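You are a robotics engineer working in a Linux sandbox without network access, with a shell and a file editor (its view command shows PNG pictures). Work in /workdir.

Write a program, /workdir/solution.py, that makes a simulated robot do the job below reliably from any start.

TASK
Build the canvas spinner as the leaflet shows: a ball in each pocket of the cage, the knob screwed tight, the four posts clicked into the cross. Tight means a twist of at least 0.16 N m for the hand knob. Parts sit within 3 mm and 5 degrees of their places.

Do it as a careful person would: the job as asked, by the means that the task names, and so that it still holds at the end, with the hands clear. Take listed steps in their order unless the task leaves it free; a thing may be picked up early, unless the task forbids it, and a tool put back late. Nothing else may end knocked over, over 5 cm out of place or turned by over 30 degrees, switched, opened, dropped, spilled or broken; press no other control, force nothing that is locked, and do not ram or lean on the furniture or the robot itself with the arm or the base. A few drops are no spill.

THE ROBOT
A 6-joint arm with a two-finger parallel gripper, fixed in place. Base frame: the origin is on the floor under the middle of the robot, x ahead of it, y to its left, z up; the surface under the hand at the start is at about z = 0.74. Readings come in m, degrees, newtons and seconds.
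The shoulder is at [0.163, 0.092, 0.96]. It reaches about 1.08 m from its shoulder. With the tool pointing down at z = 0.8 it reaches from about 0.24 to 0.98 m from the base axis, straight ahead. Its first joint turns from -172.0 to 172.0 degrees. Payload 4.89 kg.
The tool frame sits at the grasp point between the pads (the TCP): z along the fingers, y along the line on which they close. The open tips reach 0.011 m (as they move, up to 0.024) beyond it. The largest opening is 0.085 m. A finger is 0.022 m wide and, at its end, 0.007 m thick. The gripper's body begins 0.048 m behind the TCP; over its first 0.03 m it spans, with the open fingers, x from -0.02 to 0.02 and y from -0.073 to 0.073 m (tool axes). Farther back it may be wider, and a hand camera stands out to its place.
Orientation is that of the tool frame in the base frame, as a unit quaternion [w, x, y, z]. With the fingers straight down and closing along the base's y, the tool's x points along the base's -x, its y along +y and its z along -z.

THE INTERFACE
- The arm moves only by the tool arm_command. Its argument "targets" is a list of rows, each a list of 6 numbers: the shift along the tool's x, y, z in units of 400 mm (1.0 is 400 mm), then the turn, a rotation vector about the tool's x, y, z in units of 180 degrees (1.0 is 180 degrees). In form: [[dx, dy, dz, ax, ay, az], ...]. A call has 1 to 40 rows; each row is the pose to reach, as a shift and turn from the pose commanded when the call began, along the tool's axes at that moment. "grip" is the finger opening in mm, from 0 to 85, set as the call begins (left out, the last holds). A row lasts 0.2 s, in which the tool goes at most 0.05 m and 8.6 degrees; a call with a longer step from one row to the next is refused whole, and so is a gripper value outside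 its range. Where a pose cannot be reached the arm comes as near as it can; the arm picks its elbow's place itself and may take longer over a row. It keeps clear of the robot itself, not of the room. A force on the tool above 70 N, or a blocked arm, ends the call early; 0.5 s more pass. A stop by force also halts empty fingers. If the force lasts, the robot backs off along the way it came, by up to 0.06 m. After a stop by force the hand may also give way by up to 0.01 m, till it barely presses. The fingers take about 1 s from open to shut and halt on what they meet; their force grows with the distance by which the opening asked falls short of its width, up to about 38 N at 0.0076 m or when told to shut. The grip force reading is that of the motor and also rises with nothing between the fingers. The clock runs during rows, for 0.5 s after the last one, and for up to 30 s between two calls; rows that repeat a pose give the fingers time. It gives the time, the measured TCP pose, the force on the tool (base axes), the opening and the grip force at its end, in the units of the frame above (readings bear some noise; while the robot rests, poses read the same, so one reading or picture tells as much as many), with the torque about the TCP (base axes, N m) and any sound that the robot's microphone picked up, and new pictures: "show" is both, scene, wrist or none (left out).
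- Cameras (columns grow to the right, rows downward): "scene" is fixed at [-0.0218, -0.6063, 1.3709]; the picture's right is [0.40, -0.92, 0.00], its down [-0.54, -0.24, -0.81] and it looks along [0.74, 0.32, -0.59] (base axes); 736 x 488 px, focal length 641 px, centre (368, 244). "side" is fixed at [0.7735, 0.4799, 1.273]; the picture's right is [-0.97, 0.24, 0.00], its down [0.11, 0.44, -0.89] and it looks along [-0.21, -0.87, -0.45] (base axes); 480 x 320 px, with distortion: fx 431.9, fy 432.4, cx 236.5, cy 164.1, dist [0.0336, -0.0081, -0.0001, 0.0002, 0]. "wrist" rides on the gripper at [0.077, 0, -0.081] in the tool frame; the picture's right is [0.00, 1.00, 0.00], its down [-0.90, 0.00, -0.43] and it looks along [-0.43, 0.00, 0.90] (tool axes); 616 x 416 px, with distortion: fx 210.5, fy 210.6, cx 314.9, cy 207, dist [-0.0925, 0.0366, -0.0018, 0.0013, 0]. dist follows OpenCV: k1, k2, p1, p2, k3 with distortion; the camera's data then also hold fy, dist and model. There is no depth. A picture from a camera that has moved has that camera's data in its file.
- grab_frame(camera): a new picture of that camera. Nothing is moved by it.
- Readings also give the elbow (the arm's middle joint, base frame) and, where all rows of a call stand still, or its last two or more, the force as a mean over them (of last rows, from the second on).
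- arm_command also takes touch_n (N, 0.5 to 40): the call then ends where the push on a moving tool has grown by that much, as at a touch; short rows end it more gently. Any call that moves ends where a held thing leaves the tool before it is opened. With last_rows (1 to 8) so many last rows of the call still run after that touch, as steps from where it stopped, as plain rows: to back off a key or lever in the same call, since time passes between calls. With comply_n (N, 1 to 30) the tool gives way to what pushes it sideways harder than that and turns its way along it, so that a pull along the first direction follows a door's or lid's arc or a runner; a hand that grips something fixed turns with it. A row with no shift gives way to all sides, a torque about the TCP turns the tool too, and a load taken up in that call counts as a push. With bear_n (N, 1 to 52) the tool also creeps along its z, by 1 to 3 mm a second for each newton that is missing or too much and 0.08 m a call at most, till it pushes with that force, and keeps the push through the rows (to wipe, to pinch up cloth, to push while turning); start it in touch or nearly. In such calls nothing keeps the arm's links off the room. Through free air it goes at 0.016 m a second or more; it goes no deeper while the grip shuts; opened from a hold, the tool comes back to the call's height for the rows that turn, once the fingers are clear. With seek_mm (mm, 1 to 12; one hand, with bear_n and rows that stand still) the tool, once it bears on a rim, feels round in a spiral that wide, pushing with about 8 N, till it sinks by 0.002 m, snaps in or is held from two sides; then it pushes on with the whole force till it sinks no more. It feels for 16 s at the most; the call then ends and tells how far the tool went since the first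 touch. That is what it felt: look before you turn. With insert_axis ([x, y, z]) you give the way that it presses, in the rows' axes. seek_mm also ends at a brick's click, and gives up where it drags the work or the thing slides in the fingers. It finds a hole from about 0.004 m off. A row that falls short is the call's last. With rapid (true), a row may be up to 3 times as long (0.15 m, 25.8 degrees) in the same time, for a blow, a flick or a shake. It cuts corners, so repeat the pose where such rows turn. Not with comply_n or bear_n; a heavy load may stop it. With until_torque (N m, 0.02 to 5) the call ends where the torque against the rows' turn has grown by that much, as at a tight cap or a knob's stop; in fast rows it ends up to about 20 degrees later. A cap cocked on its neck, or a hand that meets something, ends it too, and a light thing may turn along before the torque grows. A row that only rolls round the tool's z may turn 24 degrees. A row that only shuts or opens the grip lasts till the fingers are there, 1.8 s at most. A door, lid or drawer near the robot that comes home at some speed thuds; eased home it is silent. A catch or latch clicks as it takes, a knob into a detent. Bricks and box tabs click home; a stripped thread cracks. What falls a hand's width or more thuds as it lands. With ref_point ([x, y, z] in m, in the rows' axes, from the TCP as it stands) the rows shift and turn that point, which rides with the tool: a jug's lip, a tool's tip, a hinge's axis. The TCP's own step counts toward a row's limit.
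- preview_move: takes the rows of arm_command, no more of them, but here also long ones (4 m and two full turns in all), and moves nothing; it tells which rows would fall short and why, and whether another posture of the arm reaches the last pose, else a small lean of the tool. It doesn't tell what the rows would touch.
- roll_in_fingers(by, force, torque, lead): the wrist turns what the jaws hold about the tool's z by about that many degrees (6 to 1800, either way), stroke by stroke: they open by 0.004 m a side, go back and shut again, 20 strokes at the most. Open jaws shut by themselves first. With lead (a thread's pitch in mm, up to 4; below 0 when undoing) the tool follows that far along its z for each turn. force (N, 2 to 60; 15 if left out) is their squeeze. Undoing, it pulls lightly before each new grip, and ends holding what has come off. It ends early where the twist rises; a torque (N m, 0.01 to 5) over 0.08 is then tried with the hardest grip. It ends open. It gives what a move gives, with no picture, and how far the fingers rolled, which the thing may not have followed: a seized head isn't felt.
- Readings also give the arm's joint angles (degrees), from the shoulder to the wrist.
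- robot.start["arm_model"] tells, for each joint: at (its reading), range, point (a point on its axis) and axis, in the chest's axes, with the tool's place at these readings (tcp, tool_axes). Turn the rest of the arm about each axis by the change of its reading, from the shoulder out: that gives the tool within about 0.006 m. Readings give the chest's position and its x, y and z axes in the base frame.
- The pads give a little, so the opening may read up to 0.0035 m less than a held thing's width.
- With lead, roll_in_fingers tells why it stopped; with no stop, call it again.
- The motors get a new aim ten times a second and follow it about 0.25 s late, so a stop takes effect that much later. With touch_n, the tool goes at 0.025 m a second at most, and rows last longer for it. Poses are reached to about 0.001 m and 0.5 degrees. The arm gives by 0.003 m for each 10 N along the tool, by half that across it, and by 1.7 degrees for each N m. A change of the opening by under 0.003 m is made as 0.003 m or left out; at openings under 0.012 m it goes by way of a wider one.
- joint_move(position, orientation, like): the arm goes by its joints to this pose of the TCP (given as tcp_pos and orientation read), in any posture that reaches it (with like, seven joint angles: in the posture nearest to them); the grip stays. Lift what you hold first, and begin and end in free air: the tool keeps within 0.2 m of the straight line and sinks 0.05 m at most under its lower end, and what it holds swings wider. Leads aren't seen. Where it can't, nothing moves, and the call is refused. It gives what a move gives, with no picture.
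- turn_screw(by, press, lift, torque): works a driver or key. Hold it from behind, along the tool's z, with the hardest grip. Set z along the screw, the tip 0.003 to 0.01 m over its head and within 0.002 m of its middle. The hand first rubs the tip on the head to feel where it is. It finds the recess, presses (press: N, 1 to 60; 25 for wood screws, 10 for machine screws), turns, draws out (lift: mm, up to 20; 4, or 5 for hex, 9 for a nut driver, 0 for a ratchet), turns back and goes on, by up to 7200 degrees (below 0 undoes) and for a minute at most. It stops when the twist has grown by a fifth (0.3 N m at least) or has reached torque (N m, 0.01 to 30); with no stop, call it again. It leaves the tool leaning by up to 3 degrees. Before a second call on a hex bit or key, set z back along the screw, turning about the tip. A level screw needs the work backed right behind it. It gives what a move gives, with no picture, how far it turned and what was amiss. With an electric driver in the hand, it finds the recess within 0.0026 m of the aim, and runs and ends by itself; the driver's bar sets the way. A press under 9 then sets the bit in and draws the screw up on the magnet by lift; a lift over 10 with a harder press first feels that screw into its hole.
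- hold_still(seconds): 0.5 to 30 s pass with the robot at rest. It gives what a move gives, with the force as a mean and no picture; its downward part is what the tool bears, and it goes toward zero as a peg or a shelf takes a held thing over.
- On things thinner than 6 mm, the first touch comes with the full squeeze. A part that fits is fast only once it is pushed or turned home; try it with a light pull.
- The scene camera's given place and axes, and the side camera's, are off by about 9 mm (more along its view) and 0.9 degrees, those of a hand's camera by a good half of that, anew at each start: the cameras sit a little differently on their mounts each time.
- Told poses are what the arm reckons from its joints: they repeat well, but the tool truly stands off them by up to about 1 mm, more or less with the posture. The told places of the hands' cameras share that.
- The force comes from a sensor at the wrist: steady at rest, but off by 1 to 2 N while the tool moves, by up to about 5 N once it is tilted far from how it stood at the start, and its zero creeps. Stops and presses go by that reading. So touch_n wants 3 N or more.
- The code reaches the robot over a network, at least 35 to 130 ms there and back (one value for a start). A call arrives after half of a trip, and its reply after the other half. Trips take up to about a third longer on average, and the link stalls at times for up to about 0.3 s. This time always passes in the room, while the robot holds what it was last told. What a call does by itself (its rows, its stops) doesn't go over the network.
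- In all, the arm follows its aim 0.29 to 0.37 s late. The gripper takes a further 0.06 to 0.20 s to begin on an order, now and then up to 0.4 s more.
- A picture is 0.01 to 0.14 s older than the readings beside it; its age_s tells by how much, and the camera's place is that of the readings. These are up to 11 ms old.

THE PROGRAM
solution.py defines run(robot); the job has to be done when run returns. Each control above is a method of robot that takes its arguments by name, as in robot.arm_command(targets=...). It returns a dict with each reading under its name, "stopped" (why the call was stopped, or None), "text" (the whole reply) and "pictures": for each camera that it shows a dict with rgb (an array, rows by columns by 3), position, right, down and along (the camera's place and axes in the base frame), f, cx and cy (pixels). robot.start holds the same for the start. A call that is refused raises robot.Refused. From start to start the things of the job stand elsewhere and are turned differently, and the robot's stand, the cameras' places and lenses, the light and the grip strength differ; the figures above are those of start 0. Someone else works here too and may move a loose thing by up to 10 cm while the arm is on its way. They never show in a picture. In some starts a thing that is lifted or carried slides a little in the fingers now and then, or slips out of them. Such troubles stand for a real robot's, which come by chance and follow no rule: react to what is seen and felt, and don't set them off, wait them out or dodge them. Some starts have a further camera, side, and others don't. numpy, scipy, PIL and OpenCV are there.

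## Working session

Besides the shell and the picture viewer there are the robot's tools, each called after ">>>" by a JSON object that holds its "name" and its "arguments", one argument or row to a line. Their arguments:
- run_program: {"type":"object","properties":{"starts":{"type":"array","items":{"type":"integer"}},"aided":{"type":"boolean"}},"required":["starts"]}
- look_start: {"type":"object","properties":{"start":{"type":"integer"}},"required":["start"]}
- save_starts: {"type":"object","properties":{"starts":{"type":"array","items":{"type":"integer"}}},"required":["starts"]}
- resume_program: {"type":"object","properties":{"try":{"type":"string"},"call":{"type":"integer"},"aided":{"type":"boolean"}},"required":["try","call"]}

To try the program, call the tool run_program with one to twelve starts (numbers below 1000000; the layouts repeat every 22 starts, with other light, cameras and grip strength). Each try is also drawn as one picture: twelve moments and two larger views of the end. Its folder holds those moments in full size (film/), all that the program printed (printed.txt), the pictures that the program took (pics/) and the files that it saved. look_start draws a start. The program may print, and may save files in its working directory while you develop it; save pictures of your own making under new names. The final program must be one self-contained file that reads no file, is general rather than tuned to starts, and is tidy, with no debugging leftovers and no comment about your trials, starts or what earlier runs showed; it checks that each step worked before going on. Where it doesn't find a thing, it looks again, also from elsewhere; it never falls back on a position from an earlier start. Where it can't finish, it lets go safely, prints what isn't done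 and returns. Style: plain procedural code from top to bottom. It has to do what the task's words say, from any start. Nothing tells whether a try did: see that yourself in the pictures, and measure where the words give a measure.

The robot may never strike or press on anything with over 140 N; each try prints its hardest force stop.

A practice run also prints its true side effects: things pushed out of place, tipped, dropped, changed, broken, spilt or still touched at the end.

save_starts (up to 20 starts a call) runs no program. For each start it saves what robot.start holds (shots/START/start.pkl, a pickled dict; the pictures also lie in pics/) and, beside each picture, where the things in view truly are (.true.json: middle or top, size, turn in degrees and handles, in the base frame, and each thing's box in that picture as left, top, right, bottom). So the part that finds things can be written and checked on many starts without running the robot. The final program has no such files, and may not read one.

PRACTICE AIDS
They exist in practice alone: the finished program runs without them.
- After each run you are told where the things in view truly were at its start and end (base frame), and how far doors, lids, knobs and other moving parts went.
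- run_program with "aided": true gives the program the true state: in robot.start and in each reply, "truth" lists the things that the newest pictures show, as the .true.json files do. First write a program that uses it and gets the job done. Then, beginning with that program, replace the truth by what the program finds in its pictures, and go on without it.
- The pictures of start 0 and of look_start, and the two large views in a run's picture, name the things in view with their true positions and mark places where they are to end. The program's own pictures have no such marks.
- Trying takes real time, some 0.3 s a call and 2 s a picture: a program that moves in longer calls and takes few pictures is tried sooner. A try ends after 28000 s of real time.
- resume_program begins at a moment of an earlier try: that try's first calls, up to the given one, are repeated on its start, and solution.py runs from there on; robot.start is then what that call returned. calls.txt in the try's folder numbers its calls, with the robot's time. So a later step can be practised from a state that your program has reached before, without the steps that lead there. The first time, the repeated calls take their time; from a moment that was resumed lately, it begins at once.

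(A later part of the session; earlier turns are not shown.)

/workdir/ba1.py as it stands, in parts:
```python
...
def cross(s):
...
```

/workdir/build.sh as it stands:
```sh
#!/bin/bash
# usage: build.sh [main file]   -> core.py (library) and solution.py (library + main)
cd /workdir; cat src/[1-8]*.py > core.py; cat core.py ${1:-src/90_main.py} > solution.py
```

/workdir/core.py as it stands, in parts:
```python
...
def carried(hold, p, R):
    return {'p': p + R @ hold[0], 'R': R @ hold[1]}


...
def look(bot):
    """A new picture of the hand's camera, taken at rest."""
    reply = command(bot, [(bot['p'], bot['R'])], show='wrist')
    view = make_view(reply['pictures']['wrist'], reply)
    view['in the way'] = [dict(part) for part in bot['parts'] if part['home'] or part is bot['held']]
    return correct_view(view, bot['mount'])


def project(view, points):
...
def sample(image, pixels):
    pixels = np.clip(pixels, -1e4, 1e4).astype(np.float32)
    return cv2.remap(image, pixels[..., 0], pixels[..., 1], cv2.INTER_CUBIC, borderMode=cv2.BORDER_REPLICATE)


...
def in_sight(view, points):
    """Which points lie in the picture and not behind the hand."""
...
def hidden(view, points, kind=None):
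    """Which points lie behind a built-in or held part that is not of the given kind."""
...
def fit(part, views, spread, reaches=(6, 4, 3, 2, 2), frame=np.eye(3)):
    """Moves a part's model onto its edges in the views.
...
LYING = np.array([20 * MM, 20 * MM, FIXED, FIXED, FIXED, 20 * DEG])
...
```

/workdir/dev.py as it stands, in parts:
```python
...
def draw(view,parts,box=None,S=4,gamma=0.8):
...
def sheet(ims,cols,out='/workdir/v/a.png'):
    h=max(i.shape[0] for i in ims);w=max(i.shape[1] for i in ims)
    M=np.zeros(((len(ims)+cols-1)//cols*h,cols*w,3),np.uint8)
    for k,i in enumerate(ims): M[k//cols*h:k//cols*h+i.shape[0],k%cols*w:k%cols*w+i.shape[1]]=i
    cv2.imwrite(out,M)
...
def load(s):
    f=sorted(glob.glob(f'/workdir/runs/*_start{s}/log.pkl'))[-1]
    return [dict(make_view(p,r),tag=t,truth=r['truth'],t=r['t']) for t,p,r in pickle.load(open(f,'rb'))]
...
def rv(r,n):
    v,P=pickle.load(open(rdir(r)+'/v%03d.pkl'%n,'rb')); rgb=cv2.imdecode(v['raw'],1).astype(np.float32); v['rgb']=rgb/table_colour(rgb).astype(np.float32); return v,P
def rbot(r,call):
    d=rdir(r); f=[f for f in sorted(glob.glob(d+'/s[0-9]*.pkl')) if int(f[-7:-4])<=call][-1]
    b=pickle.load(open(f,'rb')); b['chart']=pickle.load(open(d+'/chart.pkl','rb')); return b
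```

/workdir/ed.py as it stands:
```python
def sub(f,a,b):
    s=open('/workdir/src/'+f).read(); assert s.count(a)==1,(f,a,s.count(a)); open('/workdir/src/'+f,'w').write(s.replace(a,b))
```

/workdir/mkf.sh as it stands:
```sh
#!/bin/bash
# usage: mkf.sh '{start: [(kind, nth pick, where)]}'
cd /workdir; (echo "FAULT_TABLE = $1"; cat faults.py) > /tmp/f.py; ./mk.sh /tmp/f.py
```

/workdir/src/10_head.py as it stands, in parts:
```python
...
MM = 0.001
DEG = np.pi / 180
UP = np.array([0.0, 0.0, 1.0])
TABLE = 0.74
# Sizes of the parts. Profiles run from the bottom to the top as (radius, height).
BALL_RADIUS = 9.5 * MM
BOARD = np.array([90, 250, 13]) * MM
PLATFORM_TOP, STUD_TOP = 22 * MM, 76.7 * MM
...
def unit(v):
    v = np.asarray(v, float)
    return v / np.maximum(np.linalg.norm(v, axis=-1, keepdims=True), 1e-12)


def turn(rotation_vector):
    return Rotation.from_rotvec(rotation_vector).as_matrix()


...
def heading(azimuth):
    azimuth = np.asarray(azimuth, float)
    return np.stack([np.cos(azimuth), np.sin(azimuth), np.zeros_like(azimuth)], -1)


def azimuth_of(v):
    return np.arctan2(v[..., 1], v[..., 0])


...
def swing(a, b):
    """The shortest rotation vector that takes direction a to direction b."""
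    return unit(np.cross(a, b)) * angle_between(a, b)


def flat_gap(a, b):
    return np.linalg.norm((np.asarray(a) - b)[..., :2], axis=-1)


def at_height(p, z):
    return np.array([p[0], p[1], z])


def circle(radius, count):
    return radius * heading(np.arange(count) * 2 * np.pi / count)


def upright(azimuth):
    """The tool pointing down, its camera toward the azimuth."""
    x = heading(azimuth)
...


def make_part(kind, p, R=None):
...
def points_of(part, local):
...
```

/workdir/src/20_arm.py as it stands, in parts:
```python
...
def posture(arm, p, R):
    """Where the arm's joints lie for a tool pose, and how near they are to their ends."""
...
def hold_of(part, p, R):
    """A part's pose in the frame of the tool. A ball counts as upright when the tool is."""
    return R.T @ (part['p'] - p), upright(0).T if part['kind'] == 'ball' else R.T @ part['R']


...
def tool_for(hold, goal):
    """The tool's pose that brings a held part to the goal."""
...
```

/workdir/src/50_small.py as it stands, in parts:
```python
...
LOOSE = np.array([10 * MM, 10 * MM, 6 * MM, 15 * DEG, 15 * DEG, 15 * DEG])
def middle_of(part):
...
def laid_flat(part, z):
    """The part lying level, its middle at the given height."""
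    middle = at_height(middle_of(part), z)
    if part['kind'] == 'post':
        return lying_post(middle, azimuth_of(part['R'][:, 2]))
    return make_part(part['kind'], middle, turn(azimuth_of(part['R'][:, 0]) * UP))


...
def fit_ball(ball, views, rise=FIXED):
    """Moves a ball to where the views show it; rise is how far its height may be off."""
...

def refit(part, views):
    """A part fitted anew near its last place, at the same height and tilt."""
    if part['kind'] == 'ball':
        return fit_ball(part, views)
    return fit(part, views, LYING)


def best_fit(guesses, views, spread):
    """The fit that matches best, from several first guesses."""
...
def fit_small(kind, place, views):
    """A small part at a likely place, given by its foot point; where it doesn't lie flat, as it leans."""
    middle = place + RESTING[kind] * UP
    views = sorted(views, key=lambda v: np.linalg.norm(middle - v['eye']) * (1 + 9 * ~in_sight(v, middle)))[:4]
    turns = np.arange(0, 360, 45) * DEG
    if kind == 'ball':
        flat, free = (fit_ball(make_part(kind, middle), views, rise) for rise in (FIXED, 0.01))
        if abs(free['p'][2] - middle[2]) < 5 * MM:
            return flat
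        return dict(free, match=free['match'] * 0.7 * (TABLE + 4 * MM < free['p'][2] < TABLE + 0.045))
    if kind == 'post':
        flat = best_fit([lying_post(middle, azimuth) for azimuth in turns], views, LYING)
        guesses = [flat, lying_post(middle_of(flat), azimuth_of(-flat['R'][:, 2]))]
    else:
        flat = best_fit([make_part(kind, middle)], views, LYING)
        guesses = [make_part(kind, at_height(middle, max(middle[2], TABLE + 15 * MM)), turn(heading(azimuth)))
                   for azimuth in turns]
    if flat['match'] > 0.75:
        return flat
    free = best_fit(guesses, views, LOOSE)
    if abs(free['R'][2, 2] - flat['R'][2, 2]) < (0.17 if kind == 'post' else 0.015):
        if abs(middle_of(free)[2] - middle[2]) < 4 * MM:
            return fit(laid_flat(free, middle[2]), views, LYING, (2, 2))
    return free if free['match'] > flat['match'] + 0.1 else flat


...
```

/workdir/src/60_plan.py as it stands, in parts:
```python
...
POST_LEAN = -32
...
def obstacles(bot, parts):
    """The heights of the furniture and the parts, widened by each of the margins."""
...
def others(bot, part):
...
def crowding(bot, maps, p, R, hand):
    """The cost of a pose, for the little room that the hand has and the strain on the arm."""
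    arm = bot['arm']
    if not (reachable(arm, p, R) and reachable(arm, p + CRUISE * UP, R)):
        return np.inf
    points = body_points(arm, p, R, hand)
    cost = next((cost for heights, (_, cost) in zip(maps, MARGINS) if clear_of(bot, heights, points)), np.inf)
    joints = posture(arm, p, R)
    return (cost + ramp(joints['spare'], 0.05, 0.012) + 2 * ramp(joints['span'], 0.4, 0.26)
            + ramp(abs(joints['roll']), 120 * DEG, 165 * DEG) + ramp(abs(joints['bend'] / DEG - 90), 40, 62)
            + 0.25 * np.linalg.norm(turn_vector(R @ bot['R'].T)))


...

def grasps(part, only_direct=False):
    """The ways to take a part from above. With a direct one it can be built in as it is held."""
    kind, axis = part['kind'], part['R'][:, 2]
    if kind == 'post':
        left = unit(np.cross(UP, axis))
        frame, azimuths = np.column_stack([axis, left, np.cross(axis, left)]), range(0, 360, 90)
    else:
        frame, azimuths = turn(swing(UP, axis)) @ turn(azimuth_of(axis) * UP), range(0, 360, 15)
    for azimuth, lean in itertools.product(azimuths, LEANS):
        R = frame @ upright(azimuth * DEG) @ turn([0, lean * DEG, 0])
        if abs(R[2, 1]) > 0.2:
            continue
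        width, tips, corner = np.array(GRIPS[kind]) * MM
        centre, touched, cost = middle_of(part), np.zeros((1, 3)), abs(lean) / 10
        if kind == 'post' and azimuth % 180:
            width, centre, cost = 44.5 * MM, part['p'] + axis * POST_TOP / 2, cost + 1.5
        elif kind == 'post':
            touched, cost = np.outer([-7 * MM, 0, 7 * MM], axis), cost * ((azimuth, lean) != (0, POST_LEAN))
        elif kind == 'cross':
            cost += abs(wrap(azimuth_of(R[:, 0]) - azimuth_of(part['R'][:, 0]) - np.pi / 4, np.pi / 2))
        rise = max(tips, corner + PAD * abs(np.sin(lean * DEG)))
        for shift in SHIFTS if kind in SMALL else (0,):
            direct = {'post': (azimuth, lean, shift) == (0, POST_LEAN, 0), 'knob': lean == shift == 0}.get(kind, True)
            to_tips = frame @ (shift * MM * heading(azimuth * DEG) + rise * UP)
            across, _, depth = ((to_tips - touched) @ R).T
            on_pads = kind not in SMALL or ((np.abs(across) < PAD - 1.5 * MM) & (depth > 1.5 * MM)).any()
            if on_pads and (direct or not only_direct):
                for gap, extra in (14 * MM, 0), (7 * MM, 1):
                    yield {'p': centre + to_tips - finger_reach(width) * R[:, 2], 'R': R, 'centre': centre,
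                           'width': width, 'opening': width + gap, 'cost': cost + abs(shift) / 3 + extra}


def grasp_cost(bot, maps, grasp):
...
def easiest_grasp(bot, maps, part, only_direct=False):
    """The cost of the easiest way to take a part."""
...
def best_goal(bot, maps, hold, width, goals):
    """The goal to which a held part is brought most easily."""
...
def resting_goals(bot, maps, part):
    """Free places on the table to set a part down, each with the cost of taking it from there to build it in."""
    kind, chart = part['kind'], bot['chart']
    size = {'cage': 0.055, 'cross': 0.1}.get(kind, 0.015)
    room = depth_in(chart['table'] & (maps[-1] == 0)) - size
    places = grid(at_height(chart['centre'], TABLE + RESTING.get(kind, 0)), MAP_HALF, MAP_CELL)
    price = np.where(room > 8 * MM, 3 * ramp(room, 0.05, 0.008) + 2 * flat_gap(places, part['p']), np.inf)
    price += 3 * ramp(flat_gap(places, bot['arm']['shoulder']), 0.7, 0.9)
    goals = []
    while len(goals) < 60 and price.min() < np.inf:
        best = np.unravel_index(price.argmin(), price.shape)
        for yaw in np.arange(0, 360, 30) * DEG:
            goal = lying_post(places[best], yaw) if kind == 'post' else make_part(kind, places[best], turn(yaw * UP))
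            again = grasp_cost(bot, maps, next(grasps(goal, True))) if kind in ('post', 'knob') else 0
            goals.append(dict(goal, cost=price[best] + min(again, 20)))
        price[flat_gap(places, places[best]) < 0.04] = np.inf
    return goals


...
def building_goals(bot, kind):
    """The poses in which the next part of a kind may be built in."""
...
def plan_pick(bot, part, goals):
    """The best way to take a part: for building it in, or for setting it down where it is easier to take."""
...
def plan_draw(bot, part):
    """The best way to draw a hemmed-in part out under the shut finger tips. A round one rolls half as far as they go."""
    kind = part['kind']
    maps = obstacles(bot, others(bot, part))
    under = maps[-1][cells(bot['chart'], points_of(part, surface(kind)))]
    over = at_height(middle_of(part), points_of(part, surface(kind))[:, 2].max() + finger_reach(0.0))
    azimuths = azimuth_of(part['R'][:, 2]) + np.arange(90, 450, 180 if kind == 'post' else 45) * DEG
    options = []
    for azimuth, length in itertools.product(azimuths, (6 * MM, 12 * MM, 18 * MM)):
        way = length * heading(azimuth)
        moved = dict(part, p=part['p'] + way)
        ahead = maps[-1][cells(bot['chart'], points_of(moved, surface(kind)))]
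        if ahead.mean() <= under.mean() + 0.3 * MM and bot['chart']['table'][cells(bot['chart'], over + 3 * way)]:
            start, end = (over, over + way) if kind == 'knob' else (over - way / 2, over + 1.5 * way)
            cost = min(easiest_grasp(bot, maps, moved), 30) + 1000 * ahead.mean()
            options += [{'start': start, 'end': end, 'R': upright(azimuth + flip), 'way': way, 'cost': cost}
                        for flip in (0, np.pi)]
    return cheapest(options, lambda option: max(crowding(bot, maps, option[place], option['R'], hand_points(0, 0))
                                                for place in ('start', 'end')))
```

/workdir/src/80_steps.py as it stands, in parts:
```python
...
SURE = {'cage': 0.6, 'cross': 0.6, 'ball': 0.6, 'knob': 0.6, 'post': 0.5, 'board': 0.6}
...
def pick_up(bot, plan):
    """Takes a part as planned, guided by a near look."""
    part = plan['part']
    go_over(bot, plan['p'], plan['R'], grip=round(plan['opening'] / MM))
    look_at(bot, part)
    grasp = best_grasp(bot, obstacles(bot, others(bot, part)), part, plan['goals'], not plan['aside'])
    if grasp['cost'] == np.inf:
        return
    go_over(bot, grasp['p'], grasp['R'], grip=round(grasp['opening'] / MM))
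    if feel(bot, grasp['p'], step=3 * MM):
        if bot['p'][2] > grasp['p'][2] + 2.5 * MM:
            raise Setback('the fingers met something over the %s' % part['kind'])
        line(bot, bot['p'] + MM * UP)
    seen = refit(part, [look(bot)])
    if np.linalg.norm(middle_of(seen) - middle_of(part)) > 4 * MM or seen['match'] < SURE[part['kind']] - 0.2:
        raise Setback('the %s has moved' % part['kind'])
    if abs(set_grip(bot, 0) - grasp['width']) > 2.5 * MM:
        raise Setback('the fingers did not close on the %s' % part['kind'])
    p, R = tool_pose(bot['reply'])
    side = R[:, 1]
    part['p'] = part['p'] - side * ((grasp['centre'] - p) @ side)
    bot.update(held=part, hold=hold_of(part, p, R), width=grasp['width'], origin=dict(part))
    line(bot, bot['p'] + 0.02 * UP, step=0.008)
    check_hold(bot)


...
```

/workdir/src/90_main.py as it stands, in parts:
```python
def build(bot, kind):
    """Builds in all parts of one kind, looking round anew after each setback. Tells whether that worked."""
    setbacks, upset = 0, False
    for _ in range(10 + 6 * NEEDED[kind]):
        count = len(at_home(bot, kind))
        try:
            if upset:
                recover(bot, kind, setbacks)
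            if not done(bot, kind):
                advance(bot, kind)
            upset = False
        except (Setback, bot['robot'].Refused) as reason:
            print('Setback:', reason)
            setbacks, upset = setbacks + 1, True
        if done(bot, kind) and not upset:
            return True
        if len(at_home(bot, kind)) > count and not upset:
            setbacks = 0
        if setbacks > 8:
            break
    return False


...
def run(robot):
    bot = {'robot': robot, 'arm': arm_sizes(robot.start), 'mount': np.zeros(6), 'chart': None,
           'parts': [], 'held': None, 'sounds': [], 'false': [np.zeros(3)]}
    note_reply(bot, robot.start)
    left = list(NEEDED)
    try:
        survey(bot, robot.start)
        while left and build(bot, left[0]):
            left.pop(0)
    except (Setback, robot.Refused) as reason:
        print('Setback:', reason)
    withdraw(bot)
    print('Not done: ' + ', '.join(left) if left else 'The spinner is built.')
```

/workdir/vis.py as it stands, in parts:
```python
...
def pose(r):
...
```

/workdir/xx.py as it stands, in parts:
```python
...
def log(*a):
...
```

View /workdir/v/a.png

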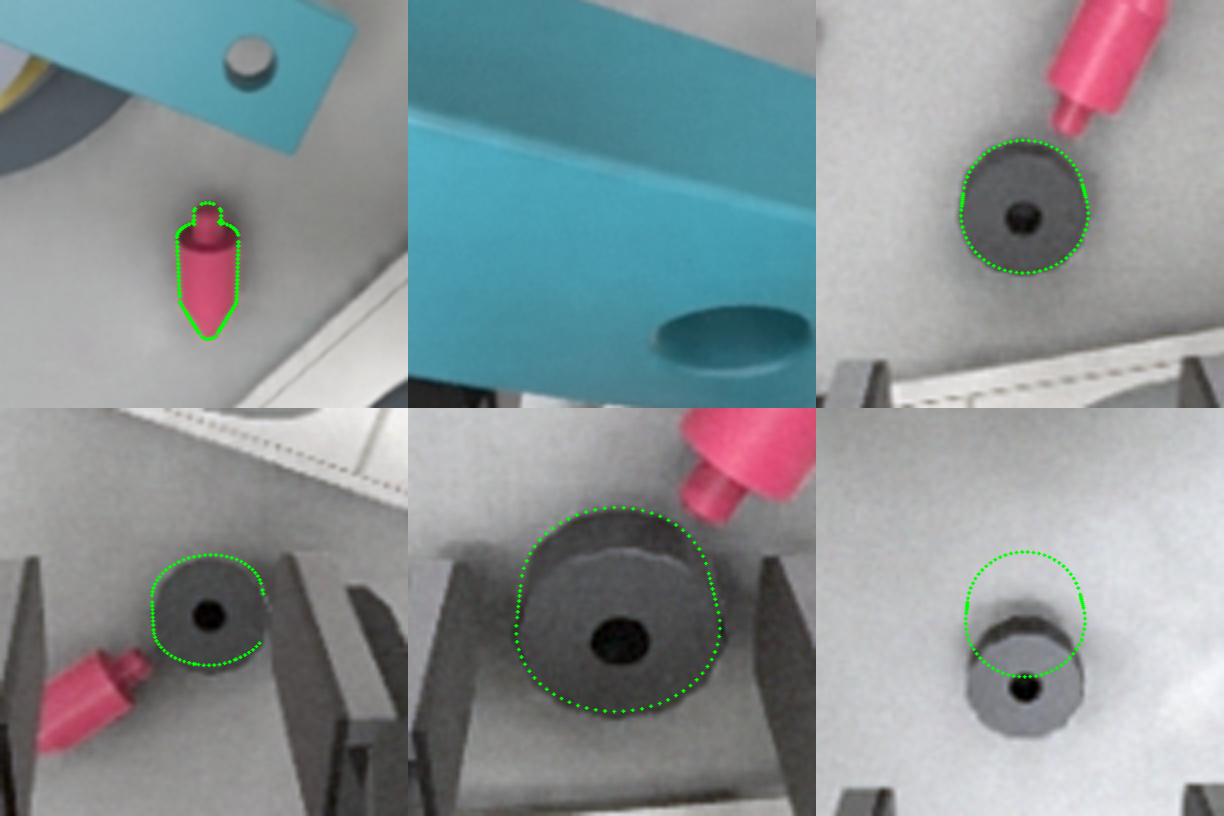

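```bash
cd /workdir && python - <<'E'
from ed import sub
sub('80_steps.py','''    if np.linalg.norm(middle_of(seen) - middle_of(part)) > 4 * MM or seen['match'] < SURE[part['kind']] - 0.2:
        raise''','''    shift = np.linalg.norm(middle_of(seen) - middle_of(part))
    if seen['count'] >= 30 and (shift > 4 * MM or seen['match'] < SURE[part['kind']] - 0.2):
        raise''')
sub('80_steps.py','''    seen = refit(part, [look(bot)])
    shift''','''    seen = refit(part, [look(bot)])
    shift''')
sub('20_arm.py','''    """A part's pose in the frame of the tool. A ball counts as upright when the tool is."""
    return R.T @ (part['p'] - p), upright(0).T if part['kind'] == 'ball' else R.T @ part['R']
''','''    """A part's pose in the tool's frame. A ball counts as upright when the tool is; the knob's y is the tool's."""
    axes = upright(0).T if part['kind'] == 'ball' else R.T @ part['R']
    if part['kind'] == 'knob':
        x = unit(np.cross([0, 1, 0], axes[:, 2]))
        axes = np.column_stack([x, np.cross(axes[:, 2], x), axes[:, 2]])
    return R.T @ (part['p'] - p), axes
''')
sub('50_small.py','''def refit(part, views):
    """A part fitted anew near its last place, at the same height and tilt."""
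    if part['kind'] == 'ball':
        return fit_ball(part, views)
    return fit(part, views, LYING)
''','''def right_way_round(knob, views):
    """The knob, turned over if the views show its hole in what was taken for its top, or none in its bottom."""
    vote = 0.0
    for view in views:
        way = view['eye'] - knob['p']
        slant = unit(way) @ knob['R'][:, 2]
        middle, ring = (points_of(knob, circle(r * MM, 8) + np.sign(slant) * 7 * MM * UP) for r in (1.2, 8))
        if abs(slant) > 0.5 and in_sight(view, ring).all() and not hidden(view, ring, 'knob').any():
            middle, ring = (sample(view['rgb'], project(view, points)[None]).mean() for points in (middle, ring))
            vote += (1 if middle < 0.65 * ring else -1) * slant / (way @ way)
    return fit(dict(knob, R=knob['R'] * [1, -1, -1]), views, LYING, (3, 2, 2)) if vote > 0 else knob


def refit(part, views):
    """A part fitted anew near its last place, at the same height and tilt."""
    if part['kind'] == 'ball':
        return fit_ball(part, views)
    seen = fit(part, views, LYING)
    return right_way_round(seen, views) if part['kind'] == 'knob' else seen
''')
sub('50_small.py','''        flat = best_fit([make_part(kind, middle)], views, LYING)
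        guesses = [make_part(kind, at_height(middle, max(middle[2], TABLE + 15 * MM)), turn(heading(azimuth)))
                   for azimuth in turns]
''','''        flat = refit(make_part(kind, middle), views)
        guesses = [make_part(kind, at_height(middle, max(middle[2], TABLE + 15 * MM)), turn(tilt * heading(azimuth)))
                   for azimuth in turns for tilt in (45 * DEG, 90 * DEG)]
''')
sub('50_small.py','''    free = best_fit(guesses, views, LOOSE)
''','''    free = best_fit(guesses, views, LOOSE)
    if kind == 'knob':
        free = right_way_round(free, views)
''')
sub('50_small.py','''    return make_part(part['kind'], middle, turn(azimuth_of(part['R'][:, 0]) * UP))
''','''    return make_part(part['kind'], middle, np.diag([1, 1, 1] if part['R'][2, 2] > 0 else [1, -1, -1]))
''')
sub('60_plan.py','''        frame, azimuths = turn(swing(UP, axis)) @ turn(azimuth_of(axis) * UP), range(0, 360, 15)
''','''        upper = -axis if upside_down(part) else axis
        frame, azimuths = turn(swing(UP, upper)) @ turn(azimuth_of(upper) * UP), range(0, 360, 15)
''')
sub('60_plan.py','''            direct = {'post': (azimuth, lean, shift) == (0, POST_LEAN, 0), 'knob': lean == shift == 0}.get(kind, True)
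''','''            direct = {'post': (azimuth, lean, shift) == (0, POST_LEAN, 0),
                      'knob': lean == shift == 0 and not upside_down(part)}.get(kind, True)
''')
sub('60_plan.py','''def grasps(part, only''','''def upside_down(part):
    return part['kind'] == 'knob' and part['R'][2, 2] < -0.4


def grasps(part, only''')
sub('60_plan.py','''    """Free places on the table to set a part down, each with the cost of taking it from there to build it in."""
''','''    """Free places on the table to set a part down, each with the cost of taking it from there again.

    A knob that lies upside down is stood on its rim, from where it can be laid the right way up.
    """
''')
sub('60_plan.py','''            again = grasp_cost(bot, maps, next(grasps(goal, True))) if kind in ('post', 'knob') else 0
            goals.append''','''            if upside_down(part):
                goal.update(p=at_height(goal['p'], TABLE + KNOB_RADIUS), R=goal['R'] @ turn([0, np.pi / 2, 0]))
            again = easiest_grasp(bot, maps, goal, not upside_down(part)) if kind in ('post', 'knob') else 0
            goals.append''')
sub('10_head.py',"BALL_RADIUS = 9.5 * MM\n","BALL_RADIUS, KNOB_RADIUS = 9.5 * MM, 14.7 * MM\n")
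sub('60_plan.py','''    """The cost of a pose, for the little room that the hand has and the strain on the arm."""''','''    """The cost of a pose, for the little room that the hand has, the strain on the arm, and setbacks in that pose."""''')
sub('60_plan.py','''    joints = posture(arm, p, R)
    return (cost +''','''    cost += 2.5 * sum(flat_gap(p, q) < 0.015 and np.trace(R.T @ S) > 2.8 for q, S in bot['mishaps'])
    joints = posture(arm, p, R)
    return (cost +''')
sub('90_main.py',"            setbacks, upset = setbacks + 1, True\n","            bot['mishaps'].append((bot['p'], bot['R']))\n            setbacks, upset = setbacks + 1, True\n")
sub('90_main.py',"'sounds': [], 'false': [np.zeros(3)]}","'sounds': [], 'false': [np.zeros(3)], 'mishaps': []}")
sub('60_plan.py','''"""The best way to draw a hemmed-in part out under the shut finger tips. A round one rolls half as far as they go."""''','''"""The best way to draw a hemmed-in part out under the shut finger tips; a round one rolls half as far."""''')
E
sed -i "s/b\['chart'\]=pickle.load(open(d+'\/chart.pkl','rb'));/b['chart']=pickle.load(open(d+'\/chart.pkl','rb')); b.setdefault('mishaps',[]);/" dev.py
awk 'length>120{print FILENAME": "FNR}' src/*.py; ./build.sh; cat > /tmp/a.py <<'E'
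import sys; sys.path.insert(0,'/workdir')
from dev import *
import re,time
# hole check on all saved views
R={0:[],180:[]}
for d in sorted(glob.glob('/workdir/runs/01[678]_*')):
  for f in sorted(glob.glob(d+'/v*.pkl'))[8:]:
    v,P=pickle.load(open(f,'rb')); T=[t for t in v['truth'] if 'knob' in t['name'] and t['centre'][2]<.77 and t['tilt'] in (0,180)]
    K=[p for p in P if p['kind']=='knob' and not p['home']]
    if not T or not K or flat_gap(K[0]['p'],np.array(T[0]['centre']))>.003 or np.linalg.norm(v['eye']-K[0]['p'])>.4: continue
    v,P=rv(d[14:],int(f[-7:-4])); k=fit(make_part('knob',at_height(K[0]['p'],T[0]['centre'][2])),[v],LYING)
    way=v['eye']-k['p']; sl=unit(way)[2]; m,r=(points_of(k,circle(r*MM,8)+7*MM*UP) for r in(1.2,8))
    if sl>.5 and in_sight(v,r).all() and not hidden(v,r,'knob').any():
      m,r=(sample(v['rgb'],project(v,x)[None]).mean() for x in(m,r)); R[T[0]['tilt']].append(m/r)
for k in R: print(k,len(R[k]),np.percentile(R[k],[0,2,50,90,100]))
b=rbot('018_start245',185); V=[rv('018_start245',n)[0] for n in range(56,60)]
k=[p for p in b['parts'] if p['kind']=='knob'][0]; s=fit_small('knob',at_height(k['p'],TABLE),V); print(s['p'],s['R'][:,2],s['match']); k.update(s)
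for _ in range(3):
  t=time.time(); pl=plan_pick(b,k,building_goals(b,'knob')); print(pl['cost'],pl['aside'],pl['R'][:,2],time.time()-t)
  g=best_goal(b,obstacles(b,others(b,k)),hold_of(k,pl['p'],pl['R']),pl['width'],pl['goals']); print(' goal',g['p'],g['R'][:,2],tool_for(hold_of(k,pl['p'],pl['R']),g)[1][:,2]); k.update(p=g['p'],R=g['R'])
E
python /tmp/a.py
```

```text
0 381 [0.4134 0.9511 1.0017 1.0225 1.055 ]
180 11 [0.018  0.0205 0.1028 0.2032 0.2921]
[0.5575 0.6452 0.747 ] [-0. -0. -1.] 0.9190751445086706
15.821448853907981 True [ 0.1024  0.6996 -0.7071] 7.0662291049957275
 goal [0.4705 0.4996 0.7547] [-0. -1.  0.] [-0.     -0.7071 -0.7071]
5.849914956239575 True [ 0.      0.848  -0.5299] 3.534054756164551
 goal [0.4705 0.4996 0.747 ] [0. 0. 1.] [ 0.265  -0.4589 -0.848 ]
0.22378009555047676 False [ 0.  0. -1.] 0.41083788871765137
 goal [0.6241 0.4378 0.8203] [0. 0. 1.] [ 0.  0. -1.]
```

```bash
cd /workdir && python - <<'E'
from ed import sub
sub('50_small.py',"middle < 0.65 * ring","middle < 0.4 * ring")
sub('80_steps.py','''    bot.update(held=part, hold=hold_of(part, p, R), width=grasp['width'], origin=dict(part))
''','''    hold = hold_of(part, p, R)
    bot.update(held=part, hold=hold, width=grasp['width'], origin=carried(hold, p, R))
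''')
E
./mkf.sh "{243:[('knob',1,'carry'),('post',3,'over'),('post',6,'over')], 245:[('knob',1,'carry'),('cage',1,'over')], 248:[('knob',1,'near'),('ball',2,'carry')], 249:[('knob',1,'carry'),('cross',1,'near')], 250:[('knob',1,'over'),('cage',1,'near'),('ball',4,'near')], 251:[('knob',1,'carry'),('knob',2,'carry'),('ball',1,'carry')]}"
```

```text
(no output)
```

>>> {"name": "run_program", "arguments": {
  "starts": [243,245,248,249,250,251],
  "aided": true
}}

```text
start 243: the program ran to its end; ended at 1166 s after 320 calls; force stops 0; side effects: none; picture: runs/019_start243/film.png
truly, at the start (base frame, m): spinner foot middle [0.052, 0.794, 0.778], turned -40.0 degrees; ball cage middle [-0.126, 0.686, 0.748], turned 71.0 degrees; spinner cross middle [0.006, 0.509, 0.752], turned 144.0 degrees; steel ball middle [0.117, 0.906, 0.762], turned -48.0 degrees; steel ball middle [0.158, 0.709, 0.749], turned 105.0 degrees; steel ball middle [0.24, 0.693, 0.749], turned 35.0 degrees; steel ball middle [0.202, 0.65, 0.749], turned -27.0 degrees; steel ball middle [0.39, 0.759, 0.749], turned 9.0 degrees; hand knob middle [0.165, 0.621, 0.747], turned 6.0 degrees; canvas post middle [0.329, 0.72, 0.749], turned -79.0 degrees; canvas post middle [-0.004, 0.909, 0.749], turned 171.0 degrees; canvas post middle [0.089, 0.977, 0.749], turned -87.0 degrees; canvas post middle [0.425, 0.806, 0.749], turned 143.0 degrees
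truly, at the end (base frame, m): spinner foot middle [0.052, 0.794, 0.778], turned -40.0 degrees; ball cage middle [0.052, 0.794, 0.77], turned 53.0 degrees; spinner cross middle [0.052, 0.795, 0.793], turned 150.0 degrees; steel ball middle [0.064, 0.832, 0.771], turned -81.0 degrees; steel ball middle [0.092, 0.794, 0.771], turned 105.0 degrees; steel ball middle [0.064, 0.756, 0.771], turned -7.0 degrees; steel ball middle [0.019, 0.771, 0.771], turned -66.0 degrees; steel ball middle [0.02, 0.819, 0.771], turned -13.0 degrees; hand knob middle [0.172, 0.641, 0.747], turned 98.0 degrees; canvas post middle [0.329, 0.72, 0.749], turned -79.0 degrees; canvas post middle [-0.004, 0.909, 0.749], turned 171.0 degrees; canvas post middle [0.089, 0.977, 0.749], turned -87.0 degrees; canvas post middle [0.425, 0.806, 0.749], turned 143.0 degrees; parts board middle [0.218, 0.853, 0.746], turned 50.0 degrees; yellow t-shirt middle [0.421, 0.939, 0.762], its own corners (two of the hem, then the upper outer ends) [[0.401, 0.887, 0.743], [0.419, 0.946, 0.742], [0.487, 0.919, 0.741], [0.308, 0.99, 0.741]], the middle of its top edge [0.428, 0.996, 0.742], 22% lying open
truly, parts that move: top sink unit drawer slides from 0 (shut) to 475 (open) mm: 0 at the start, 0 to 0 on the way, 0 at the end; bottom right small drawer cabinet drawer slides from 0 (shut) to 125 (open) mm: 0 at the start, 0 to 0 on the way, 0 at the end
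Setback: the arm was stopped on its way: injected slip
Setback: the knob has moved
Setback: the knob has moved
Setback: the knob has moved
Setback: the knob has moved
Setback: the knob has moved
Setback: the knob has moved
Setback: the knob has moved
Setback: the knob has moved
Not done: knob, post

start 245: the program ran to its end; ended at 807 s after 298 calls; force stops 0; side effects: none; picture: runs/019_start245/film.png
truly, at the start (base frame, m): spinner foot middle [0.624, 0.438, 0.778], turned -3.0 degrees; ball cage middle [0.407, 0.607, 0.748], turned 16.0 degrees; spinner cross middle [0.381, 0.368, 0.752], turned 44.0 degrees; steel ball middle [0.635, 0.323, 0.749], turned -155.0 degrees; steel ball middle [0.567, 0.271, 0.749], turned -92.0 degrees; steel ball middle [0.772, 0.585, 0.749], turned 127.0 degrees; steel ball middle [0.614, 0.55, 0.749], turned -37.0 degrees; steel ball middle [0.736, 0.29, 0.749], turned 152.0 degrees; hand knob middle [0.749, 0.649, 0.747], turned 67.0 degrees; canvas post middle [0.532, 0.61, 0.749], turned -125.0 degrees; canvas post middle [0.618, 0.601, 0.749], turned -71.0 degrees; canvas post middle [0.661, 0.259, 0.749], turned 8.0 degrees; canvas post middle [0.682, 0.595, 0.749], turned 72.0 degrees; label card middle [0.07, 0.42, 0.911], turned 0.0 degrees; date stamp middle [0.12, 0.6, 0.948], turned 0.0 degrees
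truly, at the end (base frame, m): spinner foot middle [0.624, 0.438, 0.778], turned -3.0 degrees; ball cage middle [0.625, 0.438, 0.77], turned -8.0 degrees; spinner cross middle [0.625, 0.439, 0.793], turned 60.0 degrees; steel ball middle [0.588, 0.456, 0.771], turned -121.0 degrees; steel ball middle [0.643, 0.404, 0.771], turned -49.0 degrees; steel ball middle [0.597, 0.409, 0.771], turned 85.0 degrees; steel ball middle [0.665, 0.445, 0.771], turned 3.0 degrees; steel ball middle [0.631, 0.479, 0.771], turned 158.0 degrees; hand knob middle [0.566, 0.631, 0.754], turned -59.0 degrees; canvas post middle [0.532, 0.61, 0.749], turned -125.0 degrees; canvas post middle [0.511, 0.54, 0.749], turned 177.0 degrees; canvas post middle [0.661, 0.259, 0.749], turned 8.0 degrees; canvas post middle [0.682, 0.595, 0.749], turned 72.0 degrees; spinner leaflet middle [0.58, 0.786, 0.873], turned 0.0 degrees; parts board middle [0.77, 0.442, 0.746], turned 0.0 degrees; blue cloth middle [0.939, 0.567, 0.757], its own corners [[0.929, 0.592, 0.741], [1.037, 0.634, 0.763], [0.896, 0.587, 0.767], [0.83, 0.513, 0.742]], 31% lying open
Setback: the cage slipped out of the fingers
Setback: the arm was stopped on its way: injected slip
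Setback: the finger tips did not come down on the knob
Setback: the finger tips did not come down on the knob
Setback: the finger tips did not come down on the knob
Setback: the finger tips did not come down on the knob
Setback: the finger tips did not come down on the knob
Setback: the finger tips did not come down on the knob
Setback: the finger tips did not come down on the knob
Setback: the finger tips did not come down on the knob
Not done: knob, post

start 248: the program ran to its end; ended at 828 s after 317 calls; force stops 0; side effects: none; picture: runs/019_start248/film.png
truly, at the start (base frame, m): spinner foot middle [0.168, 0.723, 0.778], turned 45.0 degrees; ball cage middle [-0.096, 0.673, 0.748], turned -149.0 degrees; spinner cross middle [0.055, 0.549, 0.752], turned 140.0 degrees; steel ball middle [0.313, 0.891, 0.762], turned 150.0 degrees; steel ball middle [0.082, 0.87, 0.749], turned 65.0 degrees; steel ball middle [0.064, 0.92, 0.749], turned 2.0 degrees; steel ball middle [0.12, 0.835, 0.749], turned -38.0 degrees; steel ball middle [0.101, 0.949, 0.749], turned -98.0 degrees; hand knob middle [0.179, 0.876, 0.747], turned -1.0 degrees; canvas post middle [0.471, 0.782, 0.749], turned 124.0 degrees; canvas post middle [0.3, 0.661, 0.749], turned -23.0 degrees; canvas post middle [0.227, 0.834, 0.749], turned -128.0 degrees; canvas post middle [0.373, 0.688, 0.749], turned -29.0 degrees; date stamp middle [-0.269, 0.509, 0.948], turned 45.0 degrees; label card middle [-0.177, 0.346, 0.911], turned 45.0 degrees; top sink unit drawer middle [-0.3, 0.373, 0.788], slid to 0.0 (shut 0.0, open 0.475)
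truly, at the end (base frame, m): spinner foot middle [0.168, 0.723, 0.778], turned 45.0 degrees; ball cage middle [0.168, 0.723, 0.77], turned -162.0 degrees; spinner cross middle [0.168, 0.723, 0.793], turned 105.0 degrees; steel ball middle [0.138, 0.745, 0.771], turned 175.0 degrees; steel ball middle [0.209, 0.723, 0.771], turned 50.0 degrees; steel ball middle [0.18, 0.685, 0.771], turned -25.0 degrees; steel ball middle [0.135, 0.699, 0.771], turned 44.0 degrees; steel ball middle [0.18, 0.761, 0.771], turned -133.0 degrees; hand knob middle [0.225, 0.851, 0.754], turned -105.0 degrees; canvas post middle [0.471, 0.782, 0.749], turned 124.0 degrees; canvas post middle [0.3, 0.661, 0.749], turned -23.0 degrees; canvas post middle [0.268, 0.804, 0.749], turned 143.0 degrees; canvas post middle [0.373, 0.688, 0.749], turned -29.0 degrees; parts board middle [0.3, 0.869, 0.746], turned 44.0 degrees; blue cloth middle [0.333, 1.065, 0.757], its own corners [[0.308, 1.076, 0.741], [0.355, 1.182, 0.763], [0.289, 1.049, 0.767], [0.295, 0.95, 0.742]], 31% lying open; yellow t-shirt middle [0.491, 0.94, 0.762], its own corners (two of the hem, then the upper outer ends) [[0.472, 0.888, 0.743], [0.49, 0.947, 0.742], [0.558, 0.919, 0.741], [0.379, 0.99, 0.741]], the middle of its top edge [0.498, 0.997, 0.742], 22% lying open
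truly, parts that move: top sink unit drawer slides from 0 (shut) to 475 (open) mm: 0 at the start, 0 to 0 on the way, 0 at the end
Setback: the arm was stopped on its way: injected slip
Setback: the arm was stopped on its way: injected slip
Setback: the finger tips did not come down on the knob
Setback: the finger tips did not come down on the knob
Setback: the finger tips did not come down on the knob
Setback: the finger tips did not come down on the knob
Setback: the finger tips did not come down on the knob
Setback: the finger tips did not come down on the knob
Setback: the finger tips did not come down on the knob
Setback: the finger tips did not come down on the knob
Not done: knob, post

start 249: the program ran to its end; ended at 1037 s after 391 calls; force stops 0; side effects: none; picture: runs/019_start249/film.png
truly, at the start (base frame, m): spinner foot middle [0.559, 0.451, 0.778], turned -5.0 degrees; ball cage middle [0.369, 0.599, 0.748], turned -26.0 degrees; spinner cross middle [0.39, 0.372, 0.752], turned 45.0 degrees; steel ball middle [0.618, 0.315, 0.749], turned 124.0 degrees; steel ball middle [0.79, 0.629, 0.749], turned -30.0 degrees; steel ball middle [0.817, 0.296, 0.749], turned 157.0 degrees; steel ball middle [0.549, 0.612, 0.749], turned 38.0 degrees; steel ball middle [0.685, 0.465, 0.749], turned 88.0 degrees; hand knob middle [0.745, 0.273, 0.747], turned -3.0 degrees; canvas post middle [0.688, 0.408, 0.749], turned 178.0 degrees; canvas post middle [0.633, 0.631, 0.749], turned 63.0 degrees; canvas post middle [0.661, 0.571, 0.749], turned 145.0 degrees; canvas post middle [0.712, 0.619, 0.749], turned -1.0 degrees; label card middle [0.07, 0.42, 0.911], turned 0.0 degrees
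truly, at the end (base frame, m): spinner foot middle [0.559, 0.451, 0.778], turned -5.0 degrees; ball cage middle [0.559, 0.451, 0.77], turned -48.0 degrees; spinner cross middle [0.559, 0.451, 0.793], turned 75.0 degrees; steel ball middle [0.551, 0.412, 0.771], turned 67.0 degrees; steel ball middle [0.589, 0.478, 0.771], turned -34.0 degrees; steel ball middle [0.521, 0.447, 0.771], turned 73.0 degrees; steel ball middle [0.593, 0.431, 0.771], turned 68.0 degrees; steel ball middle [0.544, 0.488, 0.771], turned 68.0 degrees; hand knob middle [0.559, 0.451, 0.813], turned 164.0 degrees; canvas post middle [0.581, 0.535, 0.808], turned -20.0 degrees; canvas post middle [0.476, 0.473, 0.808], turned 96.0 degrees; canvas post middle [0.642, 0.43, 0.808], turned -39.0 degrees; canvas post middle [0.538, 0.368, 0.808], turned -34.0 degrees; parts board middle [0.776, 0.431, 0.746], turned 1.0 degrees; spinner leaflet middle [0.58, 0.786, 0.873], turned 0.0 degrees; blue cloth middle [0.939, 0.567, 0.757], its own corners [[0.929, 0.593, 0.741], [1.037, 0.634, 0.763], [0.896, 0.587, 0.767], [0.83, 0.513, 0.742]], 31% lying open
truly, parts that move: top sink unit drawer slides from 0 (shut) to 475 (open) mm: 0 at the start, 0 to 0 on the way, 0 at the end
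Setback: the arm was stopped on its way: injected slip
Setback: the arm was stopped on its way: injected slip
The spinner is built.

start 250: the program ran to its end; ended at 1014 s after 376 calls; force stops 0; side effects: none; picture: runs/019_start250/film.png
truly, at the start (base frame, m): spinner foot middle [0.461, 0.403, 0.778], turned 5.0 degrees; ball cage middle [0.291, 0.576, 0.748], turned 0.0 degrees; spinner cross middle [0.29, 0.372, 0.752], turned 45.0 degrees; steel ball middle [0.495, 0.551, 0.749], turned -110.0 degrees; steel ball middle [0.535, 0.529, 0.749], turned -177.0 degrees; steel ball middle [0.605, 0.512, 0.749], turned 95.0 degrees; steel ball middle [0.614, 0.305, 0.749], turned -70.0 degrees; steel ball middle [0.667, 0.353, 0.762], turned 103.0 degrees; hand knob middle [0.698, 0.636, 0.747], turned -26.0 degrees; canvas post middle [0.673, 0.277, 0.749], turned 47.0 degrees; canvas post middle [0.549, 0.621, 0.749], turned 144.0 degrees; canvas post middle [0.423, 0.62, 0.749], turned 176.0 degrees; canvas post middle [0.479, 0.622, 0.749], turned -14.0 degrees; label card middle [-0.03, 0.42, 0.911], turned 0.0 degrees
truly, at the end (base frame, m): spinner foot middle [0.461, 0.403, 0.778], turned 5.0 degrees; ball cage middle [0.461, 0.403, 0.77], turned -3.0 degrees; spinner cross middle [0.461, 0.403, 0.793], turned 0.0 degrees; steel ball middle [0.464, 0.441, 0.771], turned -133.0 degrees; steel ball middle [0.437, 0.374, 0.771], turned 67.0 degrees; steel ball middle [0.424, 0.418, 0.771], turned 89.0 degrees; steel ball middle [0.501, 0.413, 0.771], turned -40.0 degrees; steel ball middle [0.482, 0.371, 0.771], turned 121.0 degrees; hand knob middle [0.461, 0.403, 0.813], turned -16.0 degrees; canvas post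 middle [0.462, 0.489, 0.808], turned 90.0 degrees; canvas post middle [0.375, 0.404, 0.808], turned 116.0 degrees; canvas post middle [0.547, 0.403, 0.808], turned 81.0 degrees; canvas post middle [0.461, 0.317, 0.808], turned -45.0 degrees; parts board middle [0.678, 0.459, 0.746], turned 0.0 degrees; spinner leaflet middle [0.48, 0.786, 0.873], turned 0.0 degrees; yellow t-shirt middle [0.862, 0.367, 0.762], its own corners (two of the hem, then the upper outer ends) [[0.811, 0.344, 0.743], [0.866, 0.373, 0.742], [0.894, 0.305, 0.741], [0.818, 0.482, 0.741]], the middle of its top edge [0.907, 0.402, 0.742], 22% lying open
Setback: the arm was stopped on its way: injected slip
Setback: the arm was stopped on its way: injected slip
Setback: the post is not where it was seen
The spinner is built.

start 251: the program ran to its end; ended at 757 s after 296 calls; force stops 0; side effects: spin knob on the floor; picture: runs/019_start251/film.png
truly, at the start (base frame, m): spinner foot middle [0.555, 0.496, 0.778], turned -2.0 degrees; ball cage middle [0.348, 0.641, 0.748], turned 2.0 degrees; spinner cross middle [0.34, 0.422, 0.752], turned 45.0 degrees; steel ball middle [0.508, 0.671, 0.749], turned 124.0 degrees; steel ball middle [0.664, 0.666, 0.749], turned 124.0 degrees; steel ball middle [0.598, 0.417, 0.749], turned 38.0 degrees; steel ball middle [0.804, 0.318, 0.749], turned -153.0 degrees; steel ball middle [0.464, 0.612, 0.749], turned -109.0 degrees; hand knob middle [0.528, 0.378, 0.747], turned 14.0 degrees; canvas post middle [0.718, 0.31, 0.749], turned -105.0 degrees; canvas post middle [0.753, 0.663, 0.749], turned 142.0 degrees; canvas post middle [0.61, 0.339, 0.749], turned 78.0 degrees; canvas post middle [0.565, 0.665, 0.749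], turned -2.0 degrees; label card middle [0.02, 0.47, 0.911], turned 0.0 degrees; date stamp middle [0.07, 0.65, 0.948], turned 0.0 degrees; top sink unit drawer middle [-0.048, 0.576, 0.788], slid to 0.0 (shut 0.0, open 0.475)
truly, at the end (base frame, m): spinner foot middle [0.555, 0.496, 0.778], turned -2.0 degrees; ball cage middle [0.554, 0.497, 0.77], turned -3.0 degrees; spinner cross middle [0.554, 0.497, 0.793], turned -31.0 degrees; steel ball middle [0.556, 0.537, 0.771], turned 136.0 degrees; steel ball middle [0.528, 0.465, 0.771], turned 85.0 degrees; steel ball middle [0.515, 0.511, 0.771], turned 76.0 degrees; steel ball middle [0.592, 0.506, 0.771], turned -32.0 degrees; steel ball middle [0.575, 0.463, 0.771], turned -102.0 degrees; hand knob middle [0.402, 0.154, 0.007], turned -30.0 degrees; canvas post middle [0.718, 0.31, 0.749], turned -105.0 degrees; canvas post middle [0.753, 0.663, 0.749], turned 142.0 degrees; canvas post middle [0.61, 0.339, 0.749], turned 78.0 degrees; canvas post middle [0.565, 0.665, 0.749], turned -2.0 degrees; parts board middle [0.72, 0.492, 0.746], turned 0.0 degrees; blue cloth middle [0.889, 0.617, 0.757], its own corners [[0.879, 0.643, 0.741], [0.987, 0.684, 0.763], [0.846, 0.637, 0.767], [0.78, 0.563, 0.742]], 31% lying open; yellow t-shirt middle [0.912, 0.417, 0.762], its own corners (two of the hem, then the upper outer ends) [[0.861, 0.394, 0.743], [0.916, 0.423, 0.742], [0.944, 0.355, 0.741], [0.868, 0.532, 0.741]], the middle of its top edge [0.957, 0.452, 0.742], 22% lying open
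truly, parts that move: top sink unit drawer slides from 0 (shut) to 475 (open) mm: 0 at the start, 0 to 0 on the way, 0 at the end
Setback: the arm was stopped on its way: injected slip
Setback: the ball is not where it was seen
Setback: the cross slipped out of the fingers
Setback: the arm was stopped on its way: injected slip
Setback: no loose knob is seen
Setback: no loose knob is seen
Setback: the knob is not where it was seen
Setback: there is no room to take the knob
Setback: there is no room to take the knob
Setback: no loose knob is seen
Setback: no loose knob is seen
Setback: there is no room to take the knob
Not done: knob, post
```

```bash
cd /workdir && ./build.sh; for s in 243 245 248 249 251; do echo $s; grep -A60 -m1 "FAULT ('knob" runs/019_start$s/log.txt | grep -v "seats\|spinner v\|stock\|injected\|torque" | cut -c1-5,17-140 | head -9; done;  cat > /tmp/a.py <<'E'
import sys; sys.path.insert(0,'/workdir')
from dev import *
import re
ims=[]
for r,pat in ('019_start243',r'knob has moved view (\d+)'),('019_start245',r'on the knob view (\d+)'),('019_start248',r'on the knob view (\d+)'):
 L=open(f'/workdir/runs/{r}/log.txt').read()
 for n in [int(x) for x in re.findall(pat,L)][:2]:
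  v,P=rv(r,n); t=[p for p in P if p['kind']=='knob'][0]; s=refit(t,[v]); print(n,[(x['centre'],x['tilt']) for x in v['truth'] if 'knob' in x['name']],t['p'],t['R'][:,2],s['match'],s['count'],s['R'][:,2]); ims.append(draw(v,[s],100,3))
sheet(ims,6)
E
python /tmp/a.py
```

```text
243
 167    ! FAULT ('knob', 1, 'carry') [0.1647 0.6219 0.7869]
 169    ! thud  [0.1185, 0.6924, 0.87] 0.0365 
 182  PLAN knob [0.1466 0.6772 0.747 ] cost 12.9 aside w28 tilt 45
 184   near v59 knob m0.77/65 e[0.6 0.6 0. ] t180
 189   picked v60 knob m0.49/77 e[-2.5 -0.4  0. ] t180 op 0.0296 38.3 
 194  PLAN knob [0.1709 0.6412 0.7547] cost 5.2 aside w28 tilt 58
 196   near v61 knob m0.64/77 e[1.  1.9 0.7] t88
 201   picked v62 knob m0.52/77 e[2.  2.  0.7] t88 op 0.0277 39.2 
 206  PLAN knob [0.1709 0.6412 0.747 ] cost 0.3  w28 tilt 0
245
 170    ! FAULT ('knob', 1, 'carry') [0.7472 0.6401 0.7876]
 187   near v60 knob m0.92/75 e[-0.7 -0.5  0.6] t88
 189  SETBACK in draw_out the finger tips did not come down on the knob view 60 [0.5665, 0.6335, 0.7915] 0.0
 202   near v65 knob m0.95/76 e[ 0.3 -0.2  0.6] t88
 204  SETBACK in draw_out the finger tips did not come down on the knob view 65 [0.5667, 0.6329, 0.7917] 0.0
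 218   near v70 knob m0.91/78 e[ 0.2 -0.2  0.6] t88
 220  SETBACK in draw_out the finger tips did not come down on the knob view 70 [0.5679, 0.633, 0.7916] 0.0
 233   near v75 knob m0.95/78 e[-0.3 -0.6  0.1] t88
 235  SETBACK in draw_out the finger tips did not come down on the knob view 75 [0.5665, 0.6321, 0.7915] 0.0
248
 190    ! FAULT ('knob', 1, 'near') [0.1791 0.8762 0.7868]
 207   near v64 knob m0.90/78 e[0.4 0.2 0.6] t88
 209  SETBACK in draw_out the finger tips did not come down on the knob view 64 [0.2309, 0.8501, 0.7923] 0.0
 222   near v69 knob m0.70/79 e[0.7 0.4 0.9] t88
 224  SETBACK in draw_out the finger tips did not come down on the knob view 69 [0.2297, 0.851, 0.7921] 0.0
 237   near v74 knob m0.87/78 e[-0.2  0.1  0.9] t88
 239  SETBACK in draw_out the finger tips did not come down on the knob view 74 [0.2291, 0.8513, 0.7923] 0.0
 252   near v79 knob m0.65/78 e[0.3 0.2 0.8] t88
 254  SETBACK in draw_out the finger tips did not come down on the knob view 79 [0.2286, 0.8517, 0.792] 0.0
249
 188    ! FAULT ('knob', 1, 'carry') [0.7449 0.2733 0.7866]
 190    ! thud  [0.6692, 0.3455, 0.8628] 0.0363 
 203  PLAN knob [0.7525 0.2867 0.747 ] cost 1.6  w28 tilt 0
 205   near v65 knob m0.90/79 e[0.4 0.  0. ] t0
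 210   picked v66 knob m0.52/79 e[ 0.5 -0.7  0. ] t0 op 0.0288 34.4 
 212   held v67 knob m0.86/49 e[-0.  -0.1  0.3] t0 slid [ 0.1  0.3 -0.8] [-0.  -0.1  0. ]
 215   lowered tries 1 off [ 0. -0.  1.]
 220   screwed True [0.559, 0.4515, 0.8349]
 225  PLAN post [0.6905 0.4072 0.749 ] cost 0.8 aside w18 tilt 0
251
 215    ! FAULT ('knob', 1, 'carry') [0.5284 0.3777 0.7868]
 217    ! thud  [0.5386, 0.4257, 0.8627] 0.0373 
 218    ! thud  [0.5386, 0.4257, 0.8627] 0.0373 
 230  SETBACK in fetch no loose knob is seen view 74 [0.57, 0.5742, 0.9799] 0.0853
 239  SETBACK in fetch no loose knob is seen view 78 [0.634, 0.4803, 0.9805] 0.0853
 250  SETBACK in look_at the knob is not where it was seen view 83 [0.6213, 0.5027, 0.8487] 0.0305
 260  SETBACK in draw_out there is no room to take the knob view 87 [0.7113, 0.5439, 0.9799] 0.0853
 269  SETBACK in draw_out there is no room to take the knob view 91 [0.3983, 0.739, 0.9802] 0.0853
 278  SETBACK in fetch no loose knob is seen view 95 [0.4684, 0.3292, 0.9798] 0.0853
65 [([0.172, 0.641, 0.747], 180)] [0.1722 0.6425 0.747 ] [-0.  0.  1.] 0.38461538461538464 78 [0. 0. 1.]
71 [([0.172, 0.641, 0.747], 180)] [0.1702 0.6412 0.747 ] [ 0. -0.  1.] 0.44155844155844154 77 [ 0. -0.  1.]
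60 [([0.567, 0.634, 0.754], 88)] [0.5665 0.6334 0.7546] [0.8385 0.5436 0.0386] 0.92 75 [0.8399 0.5414 0.0386]
65 [([0.566, 0.633, 0.754], 88)] [0.5663 0.6329 0.7546] [0.8244 0.5639 0.0481] 0.9473684210526315 76 [0.8231 0.5659 0.0481]
64 [([0.23, 0.85, 0.754], 88)] [0.2306 0.8503 0.7546] [ 0.927  -0.3741  0.029 ] 0.8974358974358975 78 [ 0.9265 -0.3753  0.029 ]
69 [([0.229, 0.85, 0.754], 88)] [0.2301 0.8504 0.7549] [ 0.9271 -0.373   0.0367] 0.6962025316455697 79 [ 0.9267 -0.3741  0.0367]
```

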